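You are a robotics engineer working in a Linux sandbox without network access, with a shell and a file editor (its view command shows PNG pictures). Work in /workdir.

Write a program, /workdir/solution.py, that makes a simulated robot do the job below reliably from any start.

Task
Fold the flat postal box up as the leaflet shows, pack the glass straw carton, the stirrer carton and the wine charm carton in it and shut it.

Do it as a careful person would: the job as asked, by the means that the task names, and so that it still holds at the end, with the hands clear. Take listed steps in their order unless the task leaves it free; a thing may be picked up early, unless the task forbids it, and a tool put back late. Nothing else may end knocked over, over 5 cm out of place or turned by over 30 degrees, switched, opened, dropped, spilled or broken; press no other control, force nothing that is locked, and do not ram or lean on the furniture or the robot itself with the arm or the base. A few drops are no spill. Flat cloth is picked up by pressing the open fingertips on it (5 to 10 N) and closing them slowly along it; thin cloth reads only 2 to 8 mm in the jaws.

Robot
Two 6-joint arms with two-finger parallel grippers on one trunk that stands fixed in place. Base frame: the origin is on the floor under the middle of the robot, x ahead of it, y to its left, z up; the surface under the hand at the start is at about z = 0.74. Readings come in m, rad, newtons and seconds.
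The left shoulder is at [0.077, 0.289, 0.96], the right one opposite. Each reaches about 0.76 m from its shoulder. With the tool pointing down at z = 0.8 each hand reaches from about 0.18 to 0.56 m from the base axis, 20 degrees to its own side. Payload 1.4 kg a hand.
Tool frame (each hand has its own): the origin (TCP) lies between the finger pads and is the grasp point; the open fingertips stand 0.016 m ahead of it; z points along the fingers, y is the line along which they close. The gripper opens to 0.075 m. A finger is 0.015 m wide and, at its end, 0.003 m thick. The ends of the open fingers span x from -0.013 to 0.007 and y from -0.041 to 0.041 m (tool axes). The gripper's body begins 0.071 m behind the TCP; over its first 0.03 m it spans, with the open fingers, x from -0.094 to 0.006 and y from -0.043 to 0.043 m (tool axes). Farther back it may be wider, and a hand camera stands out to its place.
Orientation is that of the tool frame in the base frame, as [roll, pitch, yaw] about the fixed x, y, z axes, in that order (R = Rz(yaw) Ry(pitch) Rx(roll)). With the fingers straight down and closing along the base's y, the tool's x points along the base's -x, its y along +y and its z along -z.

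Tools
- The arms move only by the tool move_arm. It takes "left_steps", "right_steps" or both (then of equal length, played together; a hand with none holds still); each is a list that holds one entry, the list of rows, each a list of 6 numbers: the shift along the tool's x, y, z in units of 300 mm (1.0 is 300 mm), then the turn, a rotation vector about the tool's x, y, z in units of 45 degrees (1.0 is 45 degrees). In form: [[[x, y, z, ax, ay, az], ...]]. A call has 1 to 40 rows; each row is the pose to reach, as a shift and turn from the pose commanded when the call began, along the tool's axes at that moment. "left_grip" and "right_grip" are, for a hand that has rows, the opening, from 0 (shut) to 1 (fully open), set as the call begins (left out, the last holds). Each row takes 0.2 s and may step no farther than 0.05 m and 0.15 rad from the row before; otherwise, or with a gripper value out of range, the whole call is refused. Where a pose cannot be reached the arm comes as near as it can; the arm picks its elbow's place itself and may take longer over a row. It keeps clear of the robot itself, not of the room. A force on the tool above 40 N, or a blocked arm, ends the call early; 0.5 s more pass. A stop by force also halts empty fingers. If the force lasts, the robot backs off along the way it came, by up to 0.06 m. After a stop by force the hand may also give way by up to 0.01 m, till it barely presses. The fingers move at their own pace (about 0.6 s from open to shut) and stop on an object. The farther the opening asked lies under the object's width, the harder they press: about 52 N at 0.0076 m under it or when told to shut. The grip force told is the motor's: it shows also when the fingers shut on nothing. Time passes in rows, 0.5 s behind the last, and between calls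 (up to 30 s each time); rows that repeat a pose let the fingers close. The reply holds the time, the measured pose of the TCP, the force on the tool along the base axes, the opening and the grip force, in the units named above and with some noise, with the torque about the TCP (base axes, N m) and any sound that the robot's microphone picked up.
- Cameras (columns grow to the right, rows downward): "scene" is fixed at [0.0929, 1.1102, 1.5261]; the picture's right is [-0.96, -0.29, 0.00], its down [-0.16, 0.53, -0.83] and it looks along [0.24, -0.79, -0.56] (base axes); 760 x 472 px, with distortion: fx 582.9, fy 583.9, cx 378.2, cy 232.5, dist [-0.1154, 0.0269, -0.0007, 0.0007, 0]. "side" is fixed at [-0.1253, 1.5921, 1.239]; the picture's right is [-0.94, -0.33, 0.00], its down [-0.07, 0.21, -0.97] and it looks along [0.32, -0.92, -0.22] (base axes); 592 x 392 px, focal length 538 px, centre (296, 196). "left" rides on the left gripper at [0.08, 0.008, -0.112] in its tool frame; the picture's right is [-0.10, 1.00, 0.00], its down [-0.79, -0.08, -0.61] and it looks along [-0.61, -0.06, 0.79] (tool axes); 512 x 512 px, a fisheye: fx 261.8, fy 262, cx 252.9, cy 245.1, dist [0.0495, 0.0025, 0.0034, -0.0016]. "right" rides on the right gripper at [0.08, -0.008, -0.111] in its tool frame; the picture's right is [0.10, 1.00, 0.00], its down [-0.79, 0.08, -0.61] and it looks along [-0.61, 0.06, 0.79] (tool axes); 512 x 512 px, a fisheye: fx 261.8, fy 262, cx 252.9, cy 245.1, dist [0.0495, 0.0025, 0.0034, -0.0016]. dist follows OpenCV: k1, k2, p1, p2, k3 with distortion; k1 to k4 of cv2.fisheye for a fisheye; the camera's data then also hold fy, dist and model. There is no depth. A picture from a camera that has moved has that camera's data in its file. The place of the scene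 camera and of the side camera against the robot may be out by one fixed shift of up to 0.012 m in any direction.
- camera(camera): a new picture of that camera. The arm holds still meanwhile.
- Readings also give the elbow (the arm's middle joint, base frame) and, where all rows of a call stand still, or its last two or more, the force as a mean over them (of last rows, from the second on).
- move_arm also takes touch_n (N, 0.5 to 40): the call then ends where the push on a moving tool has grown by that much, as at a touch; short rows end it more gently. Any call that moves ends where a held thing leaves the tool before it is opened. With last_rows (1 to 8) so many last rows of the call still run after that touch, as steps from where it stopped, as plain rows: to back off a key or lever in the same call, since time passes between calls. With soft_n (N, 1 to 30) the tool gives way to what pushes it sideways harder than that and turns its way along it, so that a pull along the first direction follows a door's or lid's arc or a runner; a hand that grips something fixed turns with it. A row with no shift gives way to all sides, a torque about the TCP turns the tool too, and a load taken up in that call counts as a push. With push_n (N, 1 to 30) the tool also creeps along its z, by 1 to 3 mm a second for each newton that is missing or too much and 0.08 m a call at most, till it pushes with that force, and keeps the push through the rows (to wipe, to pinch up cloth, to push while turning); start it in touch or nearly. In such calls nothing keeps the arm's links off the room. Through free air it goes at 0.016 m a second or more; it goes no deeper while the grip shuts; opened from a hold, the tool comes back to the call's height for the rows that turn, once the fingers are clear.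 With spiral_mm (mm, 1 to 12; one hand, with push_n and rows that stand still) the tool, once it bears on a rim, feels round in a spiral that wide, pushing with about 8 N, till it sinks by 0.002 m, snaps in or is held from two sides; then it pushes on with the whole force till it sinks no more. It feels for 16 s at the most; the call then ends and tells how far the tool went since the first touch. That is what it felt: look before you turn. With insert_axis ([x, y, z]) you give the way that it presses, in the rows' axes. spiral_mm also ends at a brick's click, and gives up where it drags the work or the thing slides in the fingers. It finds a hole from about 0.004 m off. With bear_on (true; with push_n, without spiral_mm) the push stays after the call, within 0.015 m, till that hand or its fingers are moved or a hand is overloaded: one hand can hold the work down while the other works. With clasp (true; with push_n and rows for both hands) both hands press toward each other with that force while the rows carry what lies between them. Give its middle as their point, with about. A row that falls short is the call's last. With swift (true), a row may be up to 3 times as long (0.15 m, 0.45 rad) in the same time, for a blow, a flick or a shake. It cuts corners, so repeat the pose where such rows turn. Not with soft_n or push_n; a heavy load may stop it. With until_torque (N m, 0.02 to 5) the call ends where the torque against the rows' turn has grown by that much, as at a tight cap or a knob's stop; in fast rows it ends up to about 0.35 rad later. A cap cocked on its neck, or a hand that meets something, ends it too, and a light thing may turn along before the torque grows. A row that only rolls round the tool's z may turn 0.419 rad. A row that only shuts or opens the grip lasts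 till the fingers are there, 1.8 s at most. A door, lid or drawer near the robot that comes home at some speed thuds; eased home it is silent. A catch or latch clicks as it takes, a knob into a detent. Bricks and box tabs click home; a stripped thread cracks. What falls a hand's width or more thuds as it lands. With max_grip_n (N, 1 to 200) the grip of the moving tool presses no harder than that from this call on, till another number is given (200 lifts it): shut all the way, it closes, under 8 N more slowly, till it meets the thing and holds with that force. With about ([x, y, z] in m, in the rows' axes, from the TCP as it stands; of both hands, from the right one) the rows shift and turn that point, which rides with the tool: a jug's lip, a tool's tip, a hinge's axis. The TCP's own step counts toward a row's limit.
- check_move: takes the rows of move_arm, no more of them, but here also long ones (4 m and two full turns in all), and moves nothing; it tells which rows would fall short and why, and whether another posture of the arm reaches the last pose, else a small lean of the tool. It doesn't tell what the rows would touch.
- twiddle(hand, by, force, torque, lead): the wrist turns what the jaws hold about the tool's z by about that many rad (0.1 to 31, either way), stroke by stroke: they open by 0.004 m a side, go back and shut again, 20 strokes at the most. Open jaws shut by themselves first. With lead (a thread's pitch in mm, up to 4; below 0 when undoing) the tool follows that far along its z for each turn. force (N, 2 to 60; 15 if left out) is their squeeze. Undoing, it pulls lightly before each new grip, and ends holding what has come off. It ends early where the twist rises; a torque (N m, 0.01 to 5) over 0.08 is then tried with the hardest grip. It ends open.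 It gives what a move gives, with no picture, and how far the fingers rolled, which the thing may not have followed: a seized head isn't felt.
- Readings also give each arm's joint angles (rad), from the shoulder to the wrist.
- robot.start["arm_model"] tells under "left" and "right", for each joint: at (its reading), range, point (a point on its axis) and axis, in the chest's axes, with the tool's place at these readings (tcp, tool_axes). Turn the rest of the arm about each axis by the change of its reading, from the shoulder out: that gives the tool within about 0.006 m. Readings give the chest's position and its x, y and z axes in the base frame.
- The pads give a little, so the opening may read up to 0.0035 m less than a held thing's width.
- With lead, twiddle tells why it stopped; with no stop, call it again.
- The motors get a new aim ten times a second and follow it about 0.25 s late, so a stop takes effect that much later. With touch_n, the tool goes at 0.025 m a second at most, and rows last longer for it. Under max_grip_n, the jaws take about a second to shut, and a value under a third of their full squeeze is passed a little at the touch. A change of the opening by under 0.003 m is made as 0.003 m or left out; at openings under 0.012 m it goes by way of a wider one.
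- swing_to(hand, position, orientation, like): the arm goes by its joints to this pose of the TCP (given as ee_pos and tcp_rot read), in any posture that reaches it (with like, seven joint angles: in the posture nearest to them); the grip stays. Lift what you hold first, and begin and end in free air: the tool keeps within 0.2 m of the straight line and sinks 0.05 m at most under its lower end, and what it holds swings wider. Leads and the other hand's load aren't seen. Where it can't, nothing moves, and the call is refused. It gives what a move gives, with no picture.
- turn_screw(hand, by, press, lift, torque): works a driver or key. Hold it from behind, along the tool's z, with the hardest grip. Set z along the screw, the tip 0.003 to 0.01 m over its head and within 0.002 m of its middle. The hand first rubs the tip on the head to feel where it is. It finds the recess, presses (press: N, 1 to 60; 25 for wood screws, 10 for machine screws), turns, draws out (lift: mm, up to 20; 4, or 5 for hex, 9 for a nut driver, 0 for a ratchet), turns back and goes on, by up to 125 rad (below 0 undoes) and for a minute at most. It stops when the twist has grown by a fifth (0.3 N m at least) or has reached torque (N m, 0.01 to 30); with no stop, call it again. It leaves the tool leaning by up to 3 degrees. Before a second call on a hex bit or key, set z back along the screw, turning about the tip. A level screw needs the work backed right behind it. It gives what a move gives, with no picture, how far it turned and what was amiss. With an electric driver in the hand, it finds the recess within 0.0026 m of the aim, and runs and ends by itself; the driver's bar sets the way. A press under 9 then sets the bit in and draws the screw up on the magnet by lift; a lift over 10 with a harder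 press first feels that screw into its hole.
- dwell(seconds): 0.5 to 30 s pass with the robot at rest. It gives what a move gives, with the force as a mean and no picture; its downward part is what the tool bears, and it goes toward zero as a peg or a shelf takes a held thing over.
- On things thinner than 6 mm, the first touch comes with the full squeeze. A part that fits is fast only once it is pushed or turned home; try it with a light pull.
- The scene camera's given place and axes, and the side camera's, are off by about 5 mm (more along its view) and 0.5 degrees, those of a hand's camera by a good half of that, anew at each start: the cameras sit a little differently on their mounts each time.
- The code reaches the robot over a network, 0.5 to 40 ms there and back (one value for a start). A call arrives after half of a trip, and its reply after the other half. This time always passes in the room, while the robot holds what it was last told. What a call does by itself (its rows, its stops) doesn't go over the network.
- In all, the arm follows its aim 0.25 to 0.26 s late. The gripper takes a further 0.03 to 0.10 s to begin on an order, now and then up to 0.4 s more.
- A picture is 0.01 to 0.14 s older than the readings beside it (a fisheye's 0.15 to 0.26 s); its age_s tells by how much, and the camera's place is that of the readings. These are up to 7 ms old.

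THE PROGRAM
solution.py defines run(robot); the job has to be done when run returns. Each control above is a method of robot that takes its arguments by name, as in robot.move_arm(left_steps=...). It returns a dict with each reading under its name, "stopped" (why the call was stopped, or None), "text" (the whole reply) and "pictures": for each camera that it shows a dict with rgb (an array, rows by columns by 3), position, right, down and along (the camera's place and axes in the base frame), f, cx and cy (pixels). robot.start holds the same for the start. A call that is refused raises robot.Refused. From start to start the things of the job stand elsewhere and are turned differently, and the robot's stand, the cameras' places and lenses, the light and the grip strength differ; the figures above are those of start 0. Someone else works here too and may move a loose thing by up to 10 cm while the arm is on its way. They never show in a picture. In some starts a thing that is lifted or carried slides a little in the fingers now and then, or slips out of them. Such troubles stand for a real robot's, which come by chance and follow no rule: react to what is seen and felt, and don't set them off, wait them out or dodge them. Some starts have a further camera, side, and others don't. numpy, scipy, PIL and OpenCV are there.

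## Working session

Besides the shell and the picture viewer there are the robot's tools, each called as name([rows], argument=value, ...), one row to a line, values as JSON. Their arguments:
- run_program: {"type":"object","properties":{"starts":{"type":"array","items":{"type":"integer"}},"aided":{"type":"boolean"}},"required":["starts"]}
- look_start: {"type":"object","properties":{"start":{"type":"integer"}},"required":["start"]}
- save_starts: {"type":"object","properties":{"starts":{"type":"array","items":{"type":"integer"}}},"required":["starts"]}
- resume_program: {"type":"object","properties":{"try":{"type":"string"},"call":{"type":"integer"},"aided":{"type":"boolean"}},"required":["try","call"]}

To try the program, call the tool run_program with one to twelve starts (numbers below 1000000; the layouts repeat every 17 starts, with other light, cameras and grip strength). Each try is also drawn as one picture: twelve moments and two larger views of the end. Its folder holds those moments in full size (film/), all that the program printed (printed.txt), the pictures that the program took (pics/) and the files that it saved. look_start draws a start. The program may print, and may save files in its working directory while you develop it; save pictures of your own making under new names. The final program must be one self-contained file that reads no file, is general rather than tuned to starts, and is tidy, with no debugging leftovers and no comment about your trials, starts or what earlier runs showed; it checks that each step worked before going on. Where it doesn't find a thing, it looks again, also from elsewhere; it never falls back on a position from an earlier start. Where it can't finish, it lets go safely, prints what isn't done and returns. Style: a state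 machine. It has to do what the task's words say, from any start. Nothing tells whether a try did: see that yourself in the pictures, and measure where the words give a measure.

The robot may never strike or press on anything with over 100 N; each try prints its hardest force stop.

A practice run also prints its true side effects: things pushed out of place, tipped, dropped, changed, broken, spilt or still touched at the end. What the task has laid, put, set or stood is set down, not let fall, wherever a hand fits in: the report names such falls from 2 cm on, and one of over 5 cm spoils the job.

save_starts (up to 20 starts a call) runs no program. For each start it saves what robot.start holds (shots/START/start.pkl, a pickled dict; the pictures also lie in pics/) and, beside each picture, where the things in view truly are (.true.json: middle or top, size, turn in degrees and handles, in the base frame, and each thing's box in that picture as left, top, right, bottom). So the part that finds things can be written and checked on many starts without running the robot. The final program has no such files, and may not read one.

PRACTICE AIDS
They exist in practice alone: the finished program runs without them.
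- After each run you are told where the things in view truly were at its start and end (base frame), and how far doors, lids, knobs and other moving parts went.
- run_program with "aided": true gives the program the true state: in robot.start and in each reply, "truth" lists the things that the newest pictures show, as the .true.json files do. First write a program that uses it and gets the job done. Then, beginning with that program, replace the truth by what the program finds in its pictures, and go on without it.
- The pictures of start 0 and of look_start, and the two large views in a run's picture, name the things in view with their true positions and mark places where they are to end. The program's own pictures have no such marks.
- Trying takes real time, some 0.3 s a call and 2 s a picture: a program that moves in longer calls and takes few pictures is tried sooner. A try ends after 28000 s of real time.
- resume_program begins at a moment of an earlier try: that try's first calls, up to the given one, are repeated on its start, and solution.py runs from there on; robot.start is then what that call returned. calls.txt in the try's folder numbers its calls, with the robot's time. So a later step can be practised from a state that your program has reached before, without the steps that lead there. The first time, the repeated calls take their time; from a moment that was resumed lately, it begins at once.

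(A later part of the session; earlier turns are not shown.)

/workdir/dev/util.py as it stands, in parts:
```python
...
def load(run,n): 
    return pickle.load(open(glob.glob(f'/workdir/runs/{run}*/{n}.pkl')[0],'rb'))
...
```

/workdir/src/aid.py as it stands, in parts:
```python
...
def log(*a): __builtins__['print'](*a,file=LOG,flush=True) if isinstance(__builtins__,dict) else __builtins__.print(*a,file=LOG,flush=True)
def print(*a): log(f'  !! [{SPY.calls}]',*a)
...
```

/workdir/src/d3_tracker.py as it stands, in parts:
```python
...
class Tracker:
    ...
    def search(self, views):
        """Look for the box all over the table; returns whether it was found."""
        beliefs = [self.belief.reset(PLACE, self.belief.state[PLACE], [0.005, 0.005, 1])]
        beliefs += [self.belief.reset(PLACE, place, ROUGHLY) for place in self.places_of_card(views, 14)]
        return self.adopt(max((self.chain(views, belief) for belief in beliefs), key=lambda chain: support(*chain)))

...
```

run_program(starts=[0,13,5,104], aided=true)

```text
start 0: the program ran to its end; ended at 1600 s after 888 calls; force stops 0; side effects: none; picture: runs/095_start0/film.png
truly, at the start (base frame, m): flat postal box middle [0.393, 0.166, 0.741], turned -92.0 degrees; glass straw carton middle [0.25, -0.158, 0.753], turned 71.0 degrees; flat postal box inside top [0.395, 0.166, 0.743], turned -92.0 degrees; stirrer carton middle [0.319, -0.185, 0.753], turned 68.0 degrees; wine charm carton middle [0.387, -0.213, 0.754], turned 65.0 degrees; white order tray middle [0.319, -0.185, 0.746], turned 68.0 degrees; flat postal box front wall middle [0.29, 0.169, 0.741], turned to -0.0 degrees (shut 90.0, open 0.0); flat postal box wall top middle [0.26, 0.17, 0.741],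 turned to -0.0 degrees (shut 90.0, open 0.0); flat postal box right front ear middle [0.287, 0.041, 0.741], turned to -0.0 degrees (shut 90.0, open 0.0); flat postal box inner wall middle [0.231, 0.171, 0.741], turned to 0.0 degrees (shut 90.0, open 0.0); flat postal box right side middle [0.39, 0.038, 0.741], turned to 0.0 degrees (shut 90.0, open 0.0); flat postal box left front ear middle [0.295, 0.297, 0.741], turned to -0.0 degrees (shut 90.0, open 0.0); flat postal box back wall middle [0.497, 0.162, 0.741], turned to -0.0 degrees (shut 90.0, open 0.0); flat postal box left side middle [0.397, 0.294, 0.741], turned to 0.0 degrees (shut 90.0, open 0.0); flat postal box right back ear middle [0.492, 0.035, 0.741], turned to 0.0 degrees (shut 90.0, open 0.0); flat postal box left back ear middle [0.5, 0.29, 0.741], turned to 0.0 degrees (shut 90.0, open 0.0)
truly, at the end (base frame, m): flat postal box middle [0.391, 0.14, 0.741], turned 2.0 degrees; glass straw carton middle [0.25, -0.158, 0.753], turned 71.0 degrees; flat postal box inside top [0.391, 0.141, 0.743], turned 2.0 degrees; stirrer carton middle [0.319, -0.185, 0.753], turned 68.0 degrees; wine charm carton middle [0.387, -0.213, 0.754], turned 65.0 degrees; white order tray middle [0.319, -0.185, 0.746], turned 68.0 degrees; flat postal box lid flap middle [0.381, 0.378, 0.861], turned to 79.3 degrees (shut 90.0, open 0.0); flat postal box left front ear middle [0.322, 0.063, 0.768], turned to 89.6 degrees (shut 90.0, open 0.0); flat postal box left lid wing middle [0.29, 0.313, 0.823], turned to 100.1 degrees (shut 90.0, open 0.0); flat postal box lid middle [0.383, 0.324, 0.804], turned to 0.0 degrees (shut 90.0, open 0.0); flat postal box right lid wing middle [0.479, 0.321, 0.823], turned to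 93.4 degrees (shut 90.0, open 0.0); flat postal box wall top middle [0.394, 0.066, 0.795], turned to 86.6 degrees (shut 90.0, open 0.0); flat postal box front wall middle [0.394, 0.063, 0.768], turned to 89.5 degrees (shut 90.0, open 0.0); flat postal box inner wall middle [0.394, 0.07, 0.769], turned to 92.6 degrees (shut 90.0, open 0.0); flat postal box left side middle [0.289, 0.135, 0.768], turned to 89.4 degrees (shut 90.0, open 0.0); flat postal box right front ear middle [0.465, 0.069, 0.767], turned to 89.6 degrees (shut 90.0, open 0.0)
truly, parts that move: flat postal box front wall turns from 90 (shut) to 0 (open) degrees: -0 at the start, -2 to 90.6 on the way, 89.5 at the end; flat postal box wall top turns from 90 (shut) to 0 (open) degrees: -0 at the start, -0.3 to 98.7 on the way, 86.6 at the end; flat postal box right front ear turns from 90 (shut) to 0 (open) degrees: -0 at the start, -77.1 to 161 on the way, 89.6 at the end; flat postal box inner wall turns from 90 (shut) to 0 (open) degrees: 0 at the start, -0.1 to 107.5 on the way, 92.6 at the end; flat postal box right side turns from 90 (shut) to 0 (open) degrees: 0 at the start, 0 to 160.7 on the way, 91.1 at the end; flat postal box left front ear turns from 90 (shut) to 0 (open) degrees: -0 at the start, -71.6 to 160.9 on the way, 89.6 at the end; flat postal box back wall turns from 90 (shut) to 0 (open) degrees: -0 at the start, -1.7 to 73.7 on the way, 30.1 at the end; flat postal box left side turns from 90 (shut) to 0 (open) degrees: 0 at the start, 0 to 159 on the way, 89.4 at the end

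start 13: the program ran to its end; ended at 1575 s after 873 calls; force stops 1, the hardest at 40 N; side effects: none; picture: runs/095_start13/film.png
truly, at the start (base frame, m): flat postal box middle [0.418, 0.089, 0.741], turned -91.0 degrees; glass straw carton middle [0.461, -0.272, 0.753], turned -100.0 degrees; flat postal box inside top [0.42, 0.089, 0.743], turned -91.0 degrees; stirrer carton middle [0.388, -0.255, 0.753], turned -103.0 degrees; wine charm carton middle [0.317, -0.239, 0.754], turned -106.0 degrees; flat postal box inner wall middle [0.256, 0.093, 0.741], turned to 0.0 degrees (shut 90.0, open 0.0); flat postal box wall top middle [0.285, 0.092, 0.741], turned to -0.0 degrees (shut 90.0, open 0.0); flat postal box front wall middle [0.315, 0.091, 0.741], turned to -0.0 degrees (shut 90.0, open 0.0); flat postal box right front ear middle [0.313, -0.037, 0.741], turned to -0.0 degrees (shut 90.0, open 0.0); flat postal box right side middle [0.416, -0.039, 0.741], turned to 0.0 degrees (shut 90.0, open 0.0); white order tray middle [0.388, -0.255, 0.746], turned -103.0 degrees; flat postal box left front ear middle [0.318, 0.219, 0.741], turned to -0.0 degrees (shut 90.0, open 0.0); flat postal box left side middle [0.421, 0.217, 0.741], turned to 0.0 degrees (shut 90.0, open 0.0); flat postal box back wall middle [0.522, 0.087, 0.741], turned to -0.0 degrees (shut 90.0, open 0.0); flat postal box right back ear middle [0.518, -0.041, 0.741], turned to 0.0 degrees (shut 90.0, open 0.0); flat postal box left back ear middle [0.524, 0.215, 0.741], turned to 0.0 degrees (shut 90.0, open 0.0)
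truly, at the end (base frame, m): flat postal box middle [0.409, 0.169, 0.741], turned -11.0 degrees; glass straw carton middle [0.461, -0.272, 0.753], turned -100.0 degrees; flat postal box inside top [0.41, 0.171, 0.743], turned -11.0 degrees; stirrer carton middle [0.388, -0.255, 0.753], turned -103.0 degrees; wine charm carton middle [0.317, -0.239, 0.754], turned -106.0 degrees; white order tray middle [0.388, -0.255, 0.746], turned -103.0 degrees; flat postal box lid flap middle [0.454, 0.398, 0.867], turned to 80.5 degrees (shut 90.0, open 0.0); flat postal box left lid wing middle [0.351, 0.358, 0.827], turned to 98.7 degrees (shut 90.0, open 0.0); yellow t-shirt middle [0.579, -0.478, 0.772], its own corners (two of the hem, then the upper outer ends) [[0.575, -0.399, 0.741], [0.583, -0.471, 0.741], [0.481, -0.527, 0.741], [0.656, -0.423, 0.741]], the middle of its top edge [0.557, -0.562, 0.745], 20% lying open; flat postal box lid middle [0.444, 0.347, 0.808], turned to -0.2 degrees (shut 90.0, open 0.0); flat postal box right lid wing middle [0.535, 0.322, 0.827], turned to 98.8 degrees (shut 90.0, open 0.0); flat postal box left back ear middle [0.353, 0.252, 0.767], turned to 94.7 degrees (shut 90.0, open 0.0); flat postal box back wall middle [0.428, 0.266, 0.756], turned to 32.6 degrees (shut 90.0, open 0.0); flat postal box left side middle [0.31, 0.189, 0.768], turned to 91.0 degrees (shut 90.0, open 0.0); flat postal box right back ear middle [0.493, 0.224, 0.767], turned to 95.2 degrees (shut 90.0, open 0.0); flat postal box right front ear middle [0.466, 0.083, 0.767], turned to 89.6 degrees (shut 90.0, open 0.0)
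truly, parts that move: flat postal box inner wall turns from 90 (shut) to 0 (open) degrees: 0 at the start, 0 to 108.9 on the way, 91.9 at the end; flat postal box wall top turns from 90 (shut) to 0 (open) degrees: -0 at the start, -0.3 to 98.7 on the way, 87.3 at the end; flat postal box front wall turns from 90 (shut) to 0 (open) degrees: -0 at the start, -1.7 to 90.6 on the way, 89.5 at the end; flat postal box right front ear turns from 90 (shut) to 0 (open) degrees: -0 at the start, -72 to 160.8 on the way, 89.6 at the end; flat postal box right side turns from 90 (shut) to 0 (open) degrees: 0 at the start, 0 to 159 on the way, 91.1 at the end; flat postal box left front ear turns from 90 (shut) to 0 (open) degrees: -0 at the start, -75.5 to 160.7 on the way, 89.6 at the end; flat postal box left side turns from 90 (shut) to 0 (open) degrees: 0 at the start, 0 to 160.1 on the way, 91 at the end; flat postal box back wall turns from 90 (shut) to 0 (open) degrees: -0 at the start, -1.6 to 80.1 on the way, 32.6 at the end

start 5: the program ran to its end; ended at 312 s after 160 calls; force stops 0; side effects: none; picture: runs/095_start5/film.png
truly, at the start (base frame, m): flat postal box middle [0.387, 0.286, 0.741], turned 26.0 degrees; glass straw carton middle [0.244, -0.133, 0.753], turned 90.0 degrees; flat postal box inside top [0.386, 0.287, 0.743], turned 26.0 degrees; stirrer carton middle [0.319, -0.137, 0.753], turned 87.0 degrees; wine charm carton middle [0.392, -0.142, 0.754], turned 84.0 degrees; flat postal box left side middle [0.272, 0.229, 0.741], turned to 0.0 degrees (shut 90.0, open 0.0); flat postal box left front ear middle [0.317, 0.137, 0.741], turned to -0.0 degrees (shut 90.0, open 0.0); flat postal box left back ear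 middle [0.227, 0.322, 0.741], turned to 0.0 degrees (shut 90.0, open 0.0); flat postal box front wall middle [0.433, 0.193, 0.741], turned to -0.0 degrees (shut 90.0, open 0.0); flat postal box wall top middle [0.446, 0.166, 0.741], turned to -0.0 degrees (shut 90.0, open 0.0); flat postal box inner wall middle [0.459, 0.14, 0.741], turned to 0.0 degrees (shut 90.0, open 0.0); flat postal box back wall middle [0.342, 0.379, 0.741], turned to -0.0 degrees (shut 90.0, open 0.0); yellow t-shirt middle [0.58, -0.378, 0.772], its own corners (two of the hem, then the upper outer ends) [[0.575, -0.299, 0.741], [0.583, -0.371, 0.741], [0.481, -0.427, 0.741], [0.656, -0.323, 0.741]], the middle of its top edge [0.557, -0.462, 0.745], 20% lying open; flat postal box left lid wing middle [0.192, 0.418, 0.741], turned to 0.0 degrees (shut 90.0, open 0.0); white order tray middle [0.319, -0.137, 0.746], turned 87.0 degrees; flat postal box right side middle [0.502, 0.342, 0.741], turned to 0.0 degrees (shut 90.0, open 0.0)
truly, at the end (base frame, m): flat postal box middle [0.366, 0.264, 0.742], turned 19.0 degrees; glass straw carton middle [0.244, -0.133, 0.753], turned 90.0 degrees; flat postal box inside top [0.366, 0.266, 0.743], turned 19.0 degrees; stirrer carton middle [0.319, -0.137, 0.753], turned 87.0 degrees; wine charm carton middle [0.392, -0.142, 0.754], turned 84.0 degrees; flat postal box back wall middle [0.332, 0.362, 0.742], turned to -0.0 degrees (shut 90.0, open 0.0); flat postal box lid middle [0.3, 0.454, 0.742], turned to -0.0 degrees (shut 90.0, open 0.0); flat postal box right back ear middle [0.453, 0.403, 0.742], turned to 0.0 degrees (shut 90.0, open 0.0); white order tray middle [0.319, -0.137, 0.746], turned 87.0 degrees; flat postal box right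 lid wing middle [0.41, 0.496, 0.742], turned to 0.0 degrees (shut 90.0, open 0.0); flat postal box left back ear middle [0.214, 0.32, 0.752], turned to 0.0 degrees (shut 90.0, open 0.0); flat postal box right side middle [0.487, 0.306, 0.742], turned to 0.1 degrees (shut 90.0, open 0.0); flat postal box left lid wing middle [0.188, 0.419, 0.742], turned to 0.2 degrees (shut 90.0, open 0.0); flat postal box lid flap middle [0.27, 0.543, 0.741], turned to 0.0 degrees (shut 90.0, open 0.0); flat postal box left side middle [0.247, 0.223, 0.752], turned to 22.4 degrees (shut 90.0, open 0.0); flat postal box front wall middle [0.4, 0.167, 0.742], turned to 0.1 degrees (shut 90.0, open 0.0)
truly, parts that move: flat postal box left side turns from 90 (shut) to 0 (open) degrees: 0 at the start, 0 to 46 on the way, 22.4 at the end; flat postal box left front ear turns from 90 (shut) to 0 (open) degrees: -0 at the start, -1 to -0 on the way, -1 at the end; flat postal box left back ear turns from 90 (shut) to 0 (open) degrees: 0 at the start, 0 to 0.1 on the way, 0 at the end; flat postal box front wall turns from 90 (shut) to 0 (open) degrees: -0 at the start, -0 to 0.2 on the way, 0.1 at the end; flat postal box wall top turns from 90 (shut) to 0 (open) degrees: -0 at the start, -0 to -0 on the way, -0 at the end; flat postal box inner wall turns from 90 (shut) to 0 (open) degrees: 0 at the start, 0 to 0 on the way, -0 at the end; flat postal box back wall turns from 90 (shut) to 0 (open) degrees: -0 at the start, -0 to 0.1 on the way, -0 at the end; flat postal box left lid wing turns from 90 (shut) to 0 (open) degrees: 0 at the start, 0 to 0.2 on the way, 0.2 at the end

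start 104: the program ran to its end; ended at 1472 s after 796 calls; force stops 0; side effects: none; picture: runs/095_start104/film.png
truly, at the start (base frame, m): flat postal box middle [0.449, 0.145, 0.741], turned -89.0 degrees; glass straw carton middle [0.455, -0.108, 0.753], turned 21.0 degrees; flat postal box inside top [0.45, 0.145, 0.743], turned -89.0 degrees; stirrer carton middle [0.478, -0.18, 0.753], turned 18.0 degrees; wine charm carton middle [0.501, -0.249, 0.754], turned 15.0 degrees; flat postal box wall top middle [0.315, 0.144, 0.741], turned to -0.0 degrees (shut 90.0, open 0.0); flat postal box front wall middle [0.345, 0.144, 0.741], turned to -0.0 degrees (shut 90.0, open 0.0); flat postal box inner wall middle [0.286, 0.143, 0.741], turned to -0.0 degrees (shut 90.0, open 0.0); flat postal box right front ear middle [0.347, 0.016, 0.741], turned to -0.0 degrees (shut 90.0, open 0.0); flat postal box right side middle [0.45, 0.017, 0.741], turned to 0.0 degrees (shut 90.0, open 0.0); flat postal box left front ear middle [0.345, 0.272, 0.741], turned to -0.0 degrees (shut 90.0, open 0.0); flat postal box left side middle [0.447, 0.273, 0.741], turned to 0.0 degrees (shut 90.0, open 0.0); flat postal box back wall middle [0.552, 0.146, 0.741], turned to -0.0 degrees (shut 90.0, open 0.0); flat postal box right back ear middle [0.552, 0.018, 0.741], turned to 0.0 degrees (shut 90.0, open 0.0); flat postal box left back ear middle [0.55, 0.274, 0.741], turned to 0.0 degrees (shut 90.0, open 0.0); white order tray middle [0.478, -0.18, 0.746], turned 18.0 degrees
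truly, at the end (base frame, m): flat postal box middle [0.415, 0.172, 0.741], turned -8.0 degrees; glass straw carton middle [0.455, -0.108, 0.753], turned 21.0 degrees; flat postal box inside top [0.415, 0.173, 0.743], turned -8.0 degrees; stirrer carton middle [0.478, -0.18, 0.753], turned 18.0 degrees; wine charm carton middle [0.501, -0.249, 0.754], turned 15.0 degrees; white order tray middle [0.478, -0.18, 0.746], turned 18.0 degrees; flat postal box lid flap middle [0.45, 0.404, 0.865], turned to 79.6 degrees (shut 90.0, open 0.0); flat postal box wall top middle [0.404, 0.099, 0.795], turned to 86.8 degrees (shut 90.0, open 0.0); flat postal box right front ear middle [0.475, 0.088, 0.767], turned to 89.6 degrees (shut 90.0, open 0.0); flat postal box left lid wing middle [0.348, 0.358, 0.826], turned to 100.7 degrees (shut 90.0, open 0.0); flat postal box front wall middle [0.404, 0.096, 0.768], turned to 89.5 degrees (shut 90.0, open 0.0); flat postal box inner wall middle [0.405, 0.103, 0.769], turned to 92.4 degrees (shut 90.0, open 0.0); flat postal box lid middle [0.442, 0.352, 0.807], turned to 0.1 degrees (shut 90.0, open 0.0); flat postal box left front ear middle [0.333, 0.11, 0.768], turned to 89.6 degrees (shut 90.0, open 0.0); flat postal box right lid wing middle [0.534, 0.331, 0.826], turned to 97.3 degrees (shut 90.0, open 0.0); flat postal box right side middle [0.515, 0.157, 0.768], turned to 91.2 degrees (shut 90.0, open 0.0)
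truly, parts that move: flat postal box wall top turns from 90 (shut) to 0 (open) degrees: -0 at the start, -0.3 to 98.8 on the way, 86.8 at the end; flat postal box front wall turns from 90 (shut) to 0 (open) degrees: -0 at the start, -2.8 to 90.6 on the way, 89.5 at the end; flat postal box inner wall turns from 90 (shut) to 0 (open) degrees: -0 at the start, -0 to 109 on the way, 92.4 at the end; flat postal box right front ear turns from 90 (shut) to 0 (open) degrees: -0 at the start, -75.3 to 158.3 on the way, 89.6 at the end; flat postal box right side turns from 90 (shut) to 0 (open) degrees: 0 at the start, 0 to 160.2 on the way, 91.2 at the end; flat postal box left front ear turns from 90 (shut) to 0 (open) degrees: -0 at the start, -43.6 to 161 on the way, 89.6 at the end; flat postal box left side turns from 90 (shut) to 0 (open) degrees: 0 at the start, 0 to 152.1 on the way, 90.3 at the end; flat postal box back wall turns from 90 (shut) to 0 (open) degrees: -0 at the start, -1.7 to 76.2 on the way, 31.7 at the end
```

```bash
cd /workdir; cat runs/095_start0/log.txt | cut -c1-260 | awk '!seen[substr($0,index($0,"]"))]++' | head -90
```

```text
   [8] search True s1.2 l0.8 r0.6 err -3 3 0.1
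   [41] calibrate True 13 l1.2 s1.2 l1.0 r1.0 l1.0 r0.9 r0.9 r0.9 l0.9 l0.8 r0.8 l0.8 r0.6 err 0 5 0.7
[41] t=97 cpu=18 lifting side_l
   plan 2.0 l z[-0. -0. -1.] at [ 0.39  0.17 -1.23] -> ^28 | side_l 10/10 | l0.9 l0.6 l0.8 err 0 4 0.5
[63] t=140 cpu=20 lifting side_l
   plan 2.0 l z[ 0. -0. -1.] at [ 0.39  0.17 -1.4 ] -> ^38 | side_l 14/14 | l0.9 l0.6 l0.7 err 0 4 0.6
[85] t=176 cpu=22 lifting side_l
   plan 2.0 l z[ 0. -0. -1.] at [ 0.39  0.17 -1.15] -> ^40 | side_l 16/17 | l0.9 l0.6 l0.8 err 0 4 0.7
[107] t=214 cpu=24 lifting side_l
   plan 2.0 l z[-0. -0. -1.] at [ 0.39  0.17 -1.05] -> ^43 | side_l 18/20 | l0.9 l0.7 l0.8 err 0 4 0.5
[129] t=253 cpu=26 bending side_l
   plan 1.7 l z[-0.  -0.8 -0.5] at [ 0.39  0.16 -0.96] -> ^108 | side_l 62/62 | l0.5 l0.9 l0.8 err 1 5 0.4
[146] t=293 cpu=27 lifting side_r
   plan 2.0 l z[ 0.  0. -1.] at [ 0.4   0.16 -0.77] -> ^26 | side_r 8/9 | l0.9 r0.6 l0.8 err 1 5 0.5
[168] t=330 cpu=28 lifting side_r
   plan 2.0 l z[-0.  0. -1.] at [ 0.4   0.16 -0.92] -> ^35 | side_r 14/14 | l1.1 r0.5 r0.6 err 1 5 0.5
[191] t=369 cpu=29 lifting side_r
   plan 2.0 l z[ 0.  0. -1.] at [ 0.4   0.16 -0.98] -> ^43 | side_r 20/20 | l1.2 l0.8 l0.7 err 1 4 0.4
[214] t=408 cpu=29 folding side_r
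   plan 2.0 r z[ 0.   0.5 -0.8] at [ 0.4   0.16 -0.99] -> ^161 ^0 ^0 | side_r 90/92 ear_rf -39/-40 ear_rb -39/-40 | l1.1 r0.8 r0.8 r0.6 err 0 4 0.3
[262] t=463 cpu=32 folding side_l
   plan 1.8 l z[ 0.  -0.5 -0.8] at [ 0.4   0.16 -0.98] -> ^159 ^-0 ^0 | side_l 90/92 ear_lf -35/-36 ear_lb -36/-36 | r0.8 l0.9 l0.7 l0.7 err -0 5 0.5
[302] t=514 cpu=33 bending ear_lf
[302] t=514 cpu=34 sliding the box
    -> ^92 | side_l 88/90 | l0.9 l1.1 l0.9 err -0 5 0.4
   plan 1.5 l z[-0.2  0.2 -1. ] at [ 0.41  0.17 81.97] -> ^161 | ear_lf 94/96 | r1.0 l1.2 l1.3 l1.0 err 0 4 0.7
[343] t=611 cpu=37 bending ear_rf
[343] t=611 cpu=38 sliding the box
    -> ^91 | side_l 88/89 | l1.1 l1.1 l0.7 err -1 4 0.7
   plan 1.4 r z[ 0. -0. -1.] at [ 0.33  0.15 70.19] -> ^115 | ear_rf 66/67 | l1.2 r0.9 r1.0 r1.5 err -0 4 0.7
[381] t=690 cpu=40 bending ear_rf
   plan 1.3 l z[ 0.2 -0.4 -0.9] at [ 0.33  0.15 70.16] -> ^161 | ear_rf 104/96 | r0.9 l1.1 l1.0 l1.0 err -0 4 0.5
[404] t=742 cpu=42 bending ear_lb
   plan 1.8 l z[-0.  0. -1.] at [ 0.33  0.15 70.01] -> ^161 | ear_rf 103/96 ear_lb 96/96 | r0.9 l1.1 l1.1 l0.9 err -0 3 0.5
[428] t=801 cpu=44 bending ear_rb
[428] t=801 cpu=45 sliding the box
    -> ^90 | side_r 90/90 ear_rf 103/96 | l1.0 l0.8 l0.9 err -0 5 0.3
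   plan 1.4 l z[-0.2  0.1 -1. ] at [ 0.39  0.15 93.68] -> ^162 | ear_rb 96/96 | r1.1 l1.0 l0.7 l1.0 err 0 5 0.3
[469] t=891 cpu=47 bending front
   plan 1.9 r z[-0.  0. -1.] at [ 0.39  0.15 92.6 ] -> ^37 | front 18/18 | r1.1 r1.6 l1.2 err -0 6 0.5
[486] t=926 cpu=48 rolling the front wall
   [529] stopped: stopped in row 1 (right hand): the held thing left the tool; the commanded pose is now the measured one
   [530] stopped: stopped in row 5 (right hand): the held thing left the tool; the commanded pose is now the measured one
   plan 1.7 r z[ 0.4 -0.3 -0.9] at [ 0.39  0.15 93.43] -> ^91 | front 90/90 | l1.3 r1.4 r1.3 r1.3 err -1 4 0.4
[548] t=1004 cpu=49 seating the front wall
   [555] heard: click, click
   plan 2.0 l z[ 0.1 -0.  -1. ] at [ 0.39  0.16 93.13] -> ^90 | front 90/90 | l1.0 l0.9 l1.0 err -1 4 0.6
[563] t=1036 cpu=50 lifting wing_l
   plan 2.0 l z[-0. -0. -1.] at [ 0.39  0.16 93.31] -> ^16 | wing_l 2/1 | l0.9 l0.9 l0.8 err -3 4 0.0
[584] t=1079 cpu=51 lifting wing_l
   plan 2.0 l z[ 0. -0. -1.] at [ 0.39  0.16 93.07] -> ^27 | wing_l 6/10 | l0.9 l1.2 l0.8 err -2 4 -0.1
[606] t=1112 cpu=52 lifting wing_l
   plan 2.0 l z[-0. -0. -1.] at [ 0.39  0.16 93.06] -> ^42 | wing_l 15/20 | l0.9 l1.1 l0.8 err -1 4 -0.2
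[628] t=1150 cpu=53 lifting wing_l
   plan 2.0 l z[-0. -0. -1.] at [ 0.39  0.16 93.24] -> ^48 | wing_l 18/22 | l0.8 l1.2 l0.7 err -1 3 -0.4
[649] t=1184 cpu=53 folding wing_l
[649] t=1184 cpu=55 sliding the box
    -> ^91 | side_l 89/90 | l1.0 l1.3 l1.2 err -1 3 0.8
   plan 1.9 r z[ 0.  -0.5 -0.8] at [  0.55   0.14 160.08] -> ^170 | wing_l 111/100 | l1.1 r1.0 l1.1 l0.9 err -2 4 0.6
[700] t=1268 cpu=58 lifting wing_r
   plan 2.0 l z[ 0.  0. -1.] at [  0.54   0.14 159.95] -> ^22 | wing_l 111/100 wing_r 7/7 | l0.8 l1.1 l0.9 err -1 4 0.1
[722] t=1312 cpu=58 lifting wing_r
   plan 2.0 l z[-0.  0. -1.] at [  0.54   0.14 160.19] -> ^35 | wing_l 111/100 wing_r 15/14 | l0.8 l1.2 l0.9 err -1 3 -0.2
[744] t=1345 cpu=59 lifting wing_r
   plan 2.0 l z[-0.  0. -1.] at [  0.54   0.13 160.73] -> ^42 | wing_l 110/100 wing_r 18/19 | l0.8 l1.1 l0.8 err -1 3 -0.5
[766] t=1379 cpu=60 folding wing_r
   plan 1.8 l z[ 0.   0.5 -0.8] at [  0.55   0.13 161.79] -> ^160 | inner 100/93 wing_l 108/100 wing_r 96/94 | r0.9 l1.2 l1.2 l1.1 r1.4 l0.6 err 0 3 -0.4
[808] t=1441 cpu=62 raising the back wall
[808] t=1441 cpu=63 sliding the box
    -> ^90 | side_l 90/90 wing_l 109/100 | l1.4 l1.2 l0.9 err 0 2 0.6
   plan 0.6 l z[-0.4 -0.1 -0.9] at [ 0.39  0.14 95.25] -> ^74 ^6 | back 31/30 lid -1/-0 wing_l 108/100 | r1.3 l0.9 l0.6 l1.0 err -0 2 0.9
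[860] t=1534 cpu=66 bending flap
   plan 1.3 l z[-0.7 -0.6 -0.4] at [ 0.39  0.14 93.49] -> ^135 | wing_l 108/100 flap 80/79 | r1.5 l0.7 l1.1 l1.1 err 0 4 0.0
[884] t=1590 cpu=67 packing the glass straw carton
ton)
    ~~~~~~~~~~~~~~~~^^^^^^^^
  File "solution.py", line 2604, in pack_carton
    self.eyes.confirm_carton(hand, carton)
    ~~~~~~~~~~~~~~~~~~~~~~~~^^^^^^^^^^^^^^
  File "solution.py", line 2209, in confirm_carton
    if not self.scene.find(carton, self.views(hand)):
           ~~~~~~~~~~~~~~~^^^^^^^^^^^^^^^^^^^^^^^^^^
  File "solution.py", line 2721, in g
    if after: after(self,r,*a,**k)
              ~~~~~^^^^^^^^^^^^^^^
  File "solution.py", line 2750, in found
    if not r or len(views)==1: log(f'   [{SPY.calls}] {c.name[:7]}',r,'packed'*c.packed,'' if not r or not T or 'yaw' not in T else 'err %s %.0f tilt %.0f'%(np.round((apply(c.pose,UP*c.size[2]/2)-T['centre'])*1e3),(azimuth(c.pose[:3,0])-T['yaw']+90)%180-90,T['
                                                                      ~~~~~~~~^~~~~~~~~
TypeError: can't multiply sequence by non-int of type 'numpy.bool'
```

```bash
cd /workdir; cat runs/095_start5/log.txt | cut -c1-260 | head -24; tail -3 runs/095_start5/log.txt
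```

```text
   [8] search True s0.8 r0.7 l0.7 err -1 2 0.3
   [40] calibrate True 13 r1.1 l1.1 l1.0 l1.0 r1.0 l0.9 l0.9 r0.9 r0.9 r0.9 s0.8 r0.7 l0.7 err 0 2 0.3
[40] t=90 cpu=18 lifting side_l
   plan 2.0 l z[ 0. -0. -1.] at [  0.39   0.29 116.25] -> ^27 | side_l 10/10 | l1.2 l0.5 l0.5 err 1 3 0.5
[62] t=137 cpu=19 lifting side_l
   plan 2.0 l z[ 0. -0. -1.] at [  0.39   0.29 116.42] -> ^38 | side_l 16/17 | l1.1 l0.5 l0.7 err 1 3 0.5
[84] t=178 cpu=21 lifting side_l
   plan 2.0 l z[-0. -0. -1.] at [  0.39   0.29 116.43] -> ^46 | side_l 22/22 | l1.1 l0.5 l0.7 err 2 2 0.5
[106] t=219 cpu=23 bending side_l
   [109] right hand out of reac: row 17 (row 17: joint 4 at its end (1 is at the shoulder); short by 0.008 m and 0.017 rad)
  !! [113] In state fold_sides: the box has been moved.
[113] t=238 cpu=24 getting over troubles
[120] t=246 cpu=25 bending side_l
  !! [120] In state fold_sides: the arms do not reach the box.
[120] t=246 cpu=25 getting over troubles
[123] t=249 cpu=27 bending side_l
  !! [123] In state fold_sides: the arms do not reach the box.
[123] t=249 cpu=27 getting over troubles
[126] t=253 cpu=29 bending side_l
  !! [126] In state fold_sides: the arms do not reach the box.
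[126] t=253 cpu=29 getting over troubles
[129] t=256 cpu=30 bending side_l
  !! [129] In state fold_sides: the arms do not reach the box.
[129] t=256 cpu=31 getting over troubles
  !! [159] In state fold_sides: bending side_l did not work.
  !! [160] Not done: the sides are not folded up; the ears are not folded in; the front wall is not rolled over the ears; its tabs are not home; the lid's wings are not folded; the back wall is not raised; the lid's flap is not folded; the cartons are not all packed; the lid is not shut; the hands are not clear.
end [160] t=312 cpu=36 side_l=22 ear_lf=-1
```

```bash
cd /workdir; cat > src/lg.py <<'E'
# compact log view: lg.py run [from-call] ; one line per step
import sys,re
run=sys.argv[1]; first=int(sys.argv[2]) if len(sys.argv)>2 else 0; last=int(sys.argv[3]) if len(sys.argv)>3 else 1e9
out=[];call=0
for l in open(f'/workdir/runs/{run}/log.txt'):
    l=l.rstrip(); m=re.search(r'^\s*(?:!! )?\[(\d+)\]',l)
    if m: call=int(m[1])
    if not first<=call<=last or 'held thing left' in l and 'row' in l and call<0: continue
    l=re.sub(r' t=\d+ cpu=\d+','',l) if not l.startswith('end') else l
    l=re.sub(r'z\[.*?\] ','',l); l=re.sub(r'\s+',' ',l).replace('stopped: stopped in ','').replace('; the commanded pose is now the measured one','')
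    l=re.sub(r'\| ([lrs]\d\.\d ?)+',lambda m:'q'+min(re.findall(r'\d\.\d',m[0]))+' ',l)
    if l.startswith(' ') and out and '!!' not in l: out[-1]+=l
    else: out.append(l.strip())
print('\n'.join(o[:330] for o in out))
E
python3 src/lg.py 095_start13 | head -45; python3 src/lg.py 095_start104 | head -40
```

```text
[8] search True l0.9 r0.7 err 0 -4 -0.8 [41] calibrate True 13 l1.2 r1.1 l1.1 l1.1 r1.0 r1.0 l0.9 l0.9 r0.8 r0.8 l0.8 r0.7 err 2 -3 -0.1
[41] lifting side_l plan 2.0 l at [ 0.42 0.09 -1.28] -> ^25 | side_l 6/9 q0.6 err 2 -4 -0.1
[63] lifting side_l plan 2.0 l at [ 0.42 0.08 -1.25] -> ^35 | side_l 12/14 q0.6 err 2 -5 -0.0
[85] lifting side_l plan 2.0 l at [ 0.42 0.08 -1.17] -> ^43 | side_l 18/20 q0.6 err 2 -5 -0.2
[107] lifting side_l plan 2.0 l at [ 0.42 0.09 -1.32] -> ^50 | side_l 24/25 q0.7 err 2 -4 -0.1
[129] bending side_l plan 1.8 l at [ 0.42 0.09 -1.4 ] -> ^109 | side_l 62/63 q0.7 err 2 -4 -0.1
[146] lifting side_r plan 1.8 l at [ 0.42 0.09 -1.24] -> ^26 | side_r 8/9 q0.8 err 3 -3 -0.2
[168] lifting side_r plan 1.9 l at [ 0.42 0.09 -1.35] -> ^36 | side_r 16/15 q0.6 err 3 -3 -0.1
[191] lifting side_r plan 1.9 l at [ 0.42 0.09 -1.53] -> ^44 | side_r 20/21 q0.5 err 3 -2 -0.1
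[214] folding side_r plan 2.0 r at [ 0.42 0.09 -1.45] -> ^159 ^0 ^0 | side_r 90/91 ear_rf -36/-36 ear_rb -36/-36 q0.6 err 2 -3 -0.0
[264] folding side_l plan 1.9 l at [ 0.42 0.09 -1.45] -> ^160 ^-0 ^0 | side_l 90/91 ear_lf -38/-38 ear_lb -38/-38 q0.8 err 3 -4 0.0
[303] bending ear_lf
[303] sliding the box -> ^91 | side_l 90/90 q0.8 err 3 -4 -0.3 plan 1.5 l at [ 0.41 0.17 81.14] -> ^161 | ear_lf 94/96 q1.0 err 3 -3 -0.2
[343] bending ear_rf
[343] sliding the box -> ^91 | side_l 88/89 q1.1 err 3 -2 0.0 plan 1.4 r at [ 0.36 0.12 69.45] -> ^115 | ear_rf 64/66 q0.9 err 3 -2 -0.2
[381] bending ear_rf plan 1.4 l at [ 0.36 0.12 69.28] -> ^161 | ear_rf 94/96 q1.0 err 3 -2 -0.1
[407] bending ear_lb plan 1.8 l at [ 0.36 0.12 69.39] -> ^161 | ear_lb 96/96 q1.1 err 2 -3 -0.3
[434] bending ear_rb
[434] sliding the box -> ^92 | side_l 90/90 q0.9 err 1 -2 -0.4 plan 1.4 l at [ 0.41 0.17 93.58] -> ^162 | ear_rb 96/96 q0.9 err 4 -2 -0.2
[474] bending front plan 1.9 l at [ 0.42 0.17 92.32] -> ^37 | front 18/18 q1.3 err 3 -2 -0.2
[492] rolling the front wall [529] row 3 (right hand): the held thing left the tool [532] row 3 (right hand): the held thing left the tool [536] row 1 (right hand): the held thing left the tool plan 1.5 r at [ 0.42 0.17 92.27] -> ^91 | front 90/90 q0.8 err 3 -3 -0.1
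[553] seating the front wall [559] heard: click, click plan 2.0 l at [ 0.42 0.18 92.36] -> ^90 | front 90/90 q1.0 err 3 -3 0.0
[567] lifting wing_l [572] row 1 (left hand): the force on the tool passed its limit at 40 N (the readings are from after the
!! [572] In state fold_wings: stopped in row 1 (left hand): the force on the tool passed its limit at 40 N (the readings are from after the stop).
[572] getting over troubles
[582] lifting wing_l plan 2.0 l at [ 0.42 0.18 92.46] plan 2.0 l at [ 0.42 0.18 92.46] -> ^33 | wing_l 13/13 q0.6 err 4 -3 0.3
[606] lifting wing_l plan 2.0 l at [ 0.41 0.18 92.9 ] -> ^44 | wing_l 21/21 q0.8 err 4 -3 0.3
[628] folding wing_l
[628] sliding the box -> ^91 | side_l 90/91 q1.0 err 3 -4 0.1 plan 1.9 r at [ 0.54 0.13 159.42] -> ^168 | wing_l 112/99 q0.8 err 2 -3 0.1
[682] lifting wing_r plan 2.0 l at [ 0.54 0.13 159.45] -> ^34 | wing_l 111/99 wing_r 13/14 q0.8 err 2 -4 0.0
[705] lifting wing_r plan 2.0 l at [ 0.54 0.13 159.05] -> ^49 | wing_l 110/99 wing_r 22/24 q0.8 err 3 -4 -0.1
[727] folding wing_r plan 1.7 l at [ 0.54 0.14 158.87] -> ^167 | wing_l 110/99 wing_r 100/99 q0.8 err 2 -5 -0.1
[763] raising the back wall
[763] sliding the box -> ^91 | side_l 90/91 wing_l 109/99 q0.8 err 1 -3 -0.4 slipped 803 plan 0.9 l at [ 0.41 0.17 82.06] -> ^75 ^5 | back 22/22 lid -1/-1 q0.5 err 0 -2 2.3
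[813] raising the back wall plan 0.8 l at [ 0.41 0.17 80.89] -> ^80 ^1 | back 35/34 lid -1/-1 q0.9 err 0 -2 2.0
[846] bending flap plan 0.9 l at [ 0.41 0.16 79.49] -> ^136 | flap 86/80 q0.8 err 3 -3 -0.6
[869] packing the glass straw carton
ton) ~~~~~~~~~~~~~~~~^^^^^^^^ File "solution.py", line 2604, in pack_carton self.eyes.confirm_carton(hand, carton) ~~~~~~~~~~~~~~~~~~~~~~~~^^^^^^^^^^^^^^ File "solution.py", line 2209, in confirm_carton if not self.scene.find(carton, self.views(hand)): ~~~~~~~~~~~~~~~^^^^^^^^^^^^^^^^^^^^^^^^^^ File "solution.py", line 2721, in g
TypeError: can't multiply sequence by non-int of type 'numpy.bool'

end [873] t=1575 cpu=64 inner=92 top=87 front=90 ear_rf=90 side_r=91 ear_lf=90 side_l=91 back=33 ear_rb=95 ear_lb=95 wing_r=99 wing_l=99 flap=80
[8] search True l0.9 r0.8 err -2 3 -0.4 [41] calibrate True 13 r1.3 l1.2 r1.2 l1.2 l1.1 l1.1 r1.0 r0.9 l0.9 l0.9 r0.9 r0.8 err -5 1 0.0
[41] lifting side_l plan 2.0 l at [0.44 0.15 0.84] -> ^28 | side_l 10/11 q0.7 err -6 0 0.2
[63] lifting side_l plan 2.0 l at [0.44 0.15 0.8 ] -> ^39 | side_l 16/17 q0.6 err -6 0 0.1
[85] lifting side_l plan 2.0 l at [0.44 0.15 0.63] -> ^46 | side_l 20/22 q0.7 err -6 -0 0.1
[107] bending side_l plan 1.8 l at [0.44 0.15 0.61] -> ^108 | side_l 62/63 q0.7 err -5 1 0.1
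[124] lifting side_r plan 1.9 l at [0.45 0.15 0.94] -> ^26 | side_r 8/9 q0.7 err -5 0 0.2
[146] lifting side_r plan 1.9 l at [0.44 0.15 1.05] -> ^37 | side_r 16/16 q0.6 err -6 -1 0.0
[168] lifting side_r plan 1.9 l at [0.44 0.15 1.16] -> ^45 | side_r 22/21 q0.6 err -5 -0 0.2
[190] folding side_r plan 1.8 r at [0.44 0.15 1.16] -> ^160 ^0 ^0 | side_r 92/92 ear_rf -38/-39 ear_rb -39/-39 q0.7 err -4 1 0.4
[239] folding side_l plan 1.8 l at [0.44 0.15 1.21] -> ^152 ^-0 ^0 | side_l 90/90 ear_lf -20/-21 ear_lb -21/-21 q0.7 err -5 1 0.2
[282] bending ear_lf
[282] sliding the box -> ^90 | side_l 90/90 q0.9 err -6 1 0.3 plan 1.5 l at [ 0.41 0.17 81.43] -> ^161 | ear_lf 94/96 q1.0 err -5 0 0.2
[322] bending ear_rf
[322] sliding the box -> ^90 | side_l 88/88 q0.6 err -5 0 0.2 plan 1.1 r at [ 0.41 0.15 46.68] -> ^115 | ear_rf 66/67 q0.8 err -5 1 0.3
[360] bending ear_rf plan 1.4 r at [ 0.41 0.15 46.77] -> ^158 | ear_rf 92/94 q0.7 err -5 2 0.1
[383] bending ear_lb plan 1.8 l at [ 0.41 0.14 44.03] -> ^161 | ear_lb 98/96 q0.7 err -6 1 0.4
[408] bending ear_rb
[408] sliding the box -> ^90 | side_r 90/90 q0.7 err -6 0 0.2 plan 1.2 l at [ 0.41 0.17 93.49] -> ^162 | ear_rb 96/96 q0.7 err -5 1 0.2
[448] bending front plan 1.9 l at [ 0.41 0.18 92.9 ] -> ^37 | front 18/19 q1.1 err -7 1 0.4
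[466] rolling the front wall [502] row 2 (right hand): the held thing left the tool plan 1.5 r at [ 0.41 0.18 92.97] -> ^91 | front 91/90 q0.9 err -5 -1 0.4
[522] seating the front wall [528] heard: click, click plan 2.0 l at [ 0.41 0.19 92.51] -> ^90 | front 90/90 q1.0 err -6 0 0.4
[536] lifting wing_l plan 2.0 l at [ 0.41 0.19 92.49] -> ^32 | wing_l 12/13 q0.8 err -6 -0 0.2
[558] lifting wing_l plan 2.0 l at [ 0.41 0.19 92.76] -> ^46 | wing_l 21/22 q0.8 err -7 -1 0.1
[580] folding wing_l
[580] sliding the box -> ^91 | side_l 92/91 q1.0 err -7 -1 0.2 plan 1.9 r at [ 0.54 0.13 159.43] -> ^170 | wing_l 99/101 q0.6 err -6 1 0.0
[638] lifting wing_r plan 2.0 l at [ 0.54 0.13 159.31] -> ^32 | wing_r 12/13 q0.8 err -7 -1 -0.4
[661] lifting wing_r plan 2.0 l at [ 0.54 0.13 159.22] -> ^44 | wing_r 19/21 q0.8 err -7 -1 -0.5
[683] folding wing_r plan 1.8 l at [ 0.54 0.13 159.46] -> ^165 | wing_r 100/97 q0.7 err -6 0 -0.5
[719] raising the back wall
[719] sliding the box -> ^90 | side_l 90/90 q0.8 err -7 0 -0.3 plan 0.9 l at [ 0.41 0.17 82.33] -> ^76 ^8 | back 33/32 lid -1/-0 q0.4 err -7 -1 0.8
[769] bending flap plan 1.0 l at [ 0.41 0.17 81.78] -> ^134 | inner 100/92 flap 85/80 q0.4 err -5 -0 0.2
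[792] packing the glass straw carton
ton) ~~~~~~~~~~~~~~~~^^^^^^^^ File "solution.py", line 2604, in pack_carton self.eyes.confirm_carton(hand, carton) ~~~~~~~~~~~~~~~~~~~~~~~~^^^^^^^^^^^^^^ File "solution.py", line 2209, in confirm_carton if not self.scene.find(carton, self.views(hand)): ~~~~~~~~~~~~~~~^^^^^^^^^^^^^^^^^^^^^^^^^^ File "solution.py", line 2721, in g
TypeError: can't multiply sequence by non-int of type 'numpy.bool'

end [796] t=1472 cpu=62 top=87 front=90 inner=92 ear_rf=90 side_r=91 ear_lf=90 side_l=90 back=32 ear_rb=95 ear_lb=95 wing_l=101 wing_r=97 flap=80
```

```bash
cd /workdir; python3 - <<'E'
import pickle,numpy as np
np.set_printoptions(precision=3,suppress=True,linewidth=200)
R=pickle.load(open('runs/095_start5/rec.pkl','rb'))
for k in R:
    if 104<=k['call']<=116: print(k['call'],k['name'],round(k['time']),k['place'],k['points']['left'],k['points']['right'],np.round(k['r']['right_contact_force']),np.round(k['r']['left_contact_force']),k['angles'].get('side_l'))
E
grep -n "" runs/095_start5/calls.txt | sed -n 106,118p | cut -c1-200
```

```text
104 move_arm 218 [  0.382   0.283 115.921] [0.271 0.167 0.824] [ 0.363 -0.23   1.029] [ 1. -0.  0.] [ 2. -4.  1.] 22.2
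105 dwell 219 [  0.382   0.283 115.921] [0.25  0.193 0.841] [ 0.362 -0.23   1.029] [0. 1. 1.] [ 2. -3. -1.] 22.2
107 move_arm 226 [  0.382   0.283 115.921] [0.249 0.191 0.842] [ 0.362 -0.23   1.029] [ 1. -0.  0.] [-4. -0. -7.] 22.2
108 move_arm 227 [  0.382   0.283 115.921] [0.372 0.391 1.029] [ 0.362 -0.23   1.029] [-0.  1. -1.] [-1. -1. -3.] 22.2
109 move_arm 231 [  0.382   0.283 115.921] [0.372 0.391 1.03 ] [ 0.357 -0.232  1.043] [0. 0. 2.] [ 0. -1. -2.] 22.2
110 move_arm 236 [  0.382   0.283 115.795] [0.372 0.391 1.03 ] [ 0.451 -0.19   1.146] [-6. -6. -1.] [-0.  1. -3.] None
111 swing_to 237 [  0.361   0.265 109.691] [0.372 0.392 1.03 ] [0.574 0.1   0.987] [ 1. -1. -3.] [ 0. -1. -3.] 11.8
112 dwell 238 [  0.361   0.265 109.691] [0.372 0.391 1.03 ] [0.271 0.145 0.78 ] [-1. -3. -1.] [ 1. -0. -3.] 15.0
114 move_arm 239 [  0.361   0.265 109.691] [0.372 0.391 1.03 ] [0.27  0.151 0.766] [-1. -2.  2.] [ 0. -1. -2.] 15.1
115 move_arm 240 [  0.358   0.262 108.392] [0.372 0.391 1.031] [0.271 0.15  0.766] [-0. -1.  1.] [-0. -0. -2.] 9.6
116 move_arm 242 [  0.358   0.262 108.563] [0.372 0.391 1.031] [0.269 0.153 0.767] [-2. -0. -4.] [ 1.  0. -2.] 17.6
106:106 218.9 s camera
107:107 225.9 s move_arm
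108:108 227.2 s move_arm
109:109 231.2 s move_arm
110:110 235.6 s move_arm
111:111 237.1 s swing_to
112:112 238.1 s dwell
113:113 238.1 s camera
114:114 239.0 s move_arm
115:115 240.3 s move_arm
116:116 242.0 s move_arm
117:117 243.8 s move_arm
118:118 244.5 s swing_to
```

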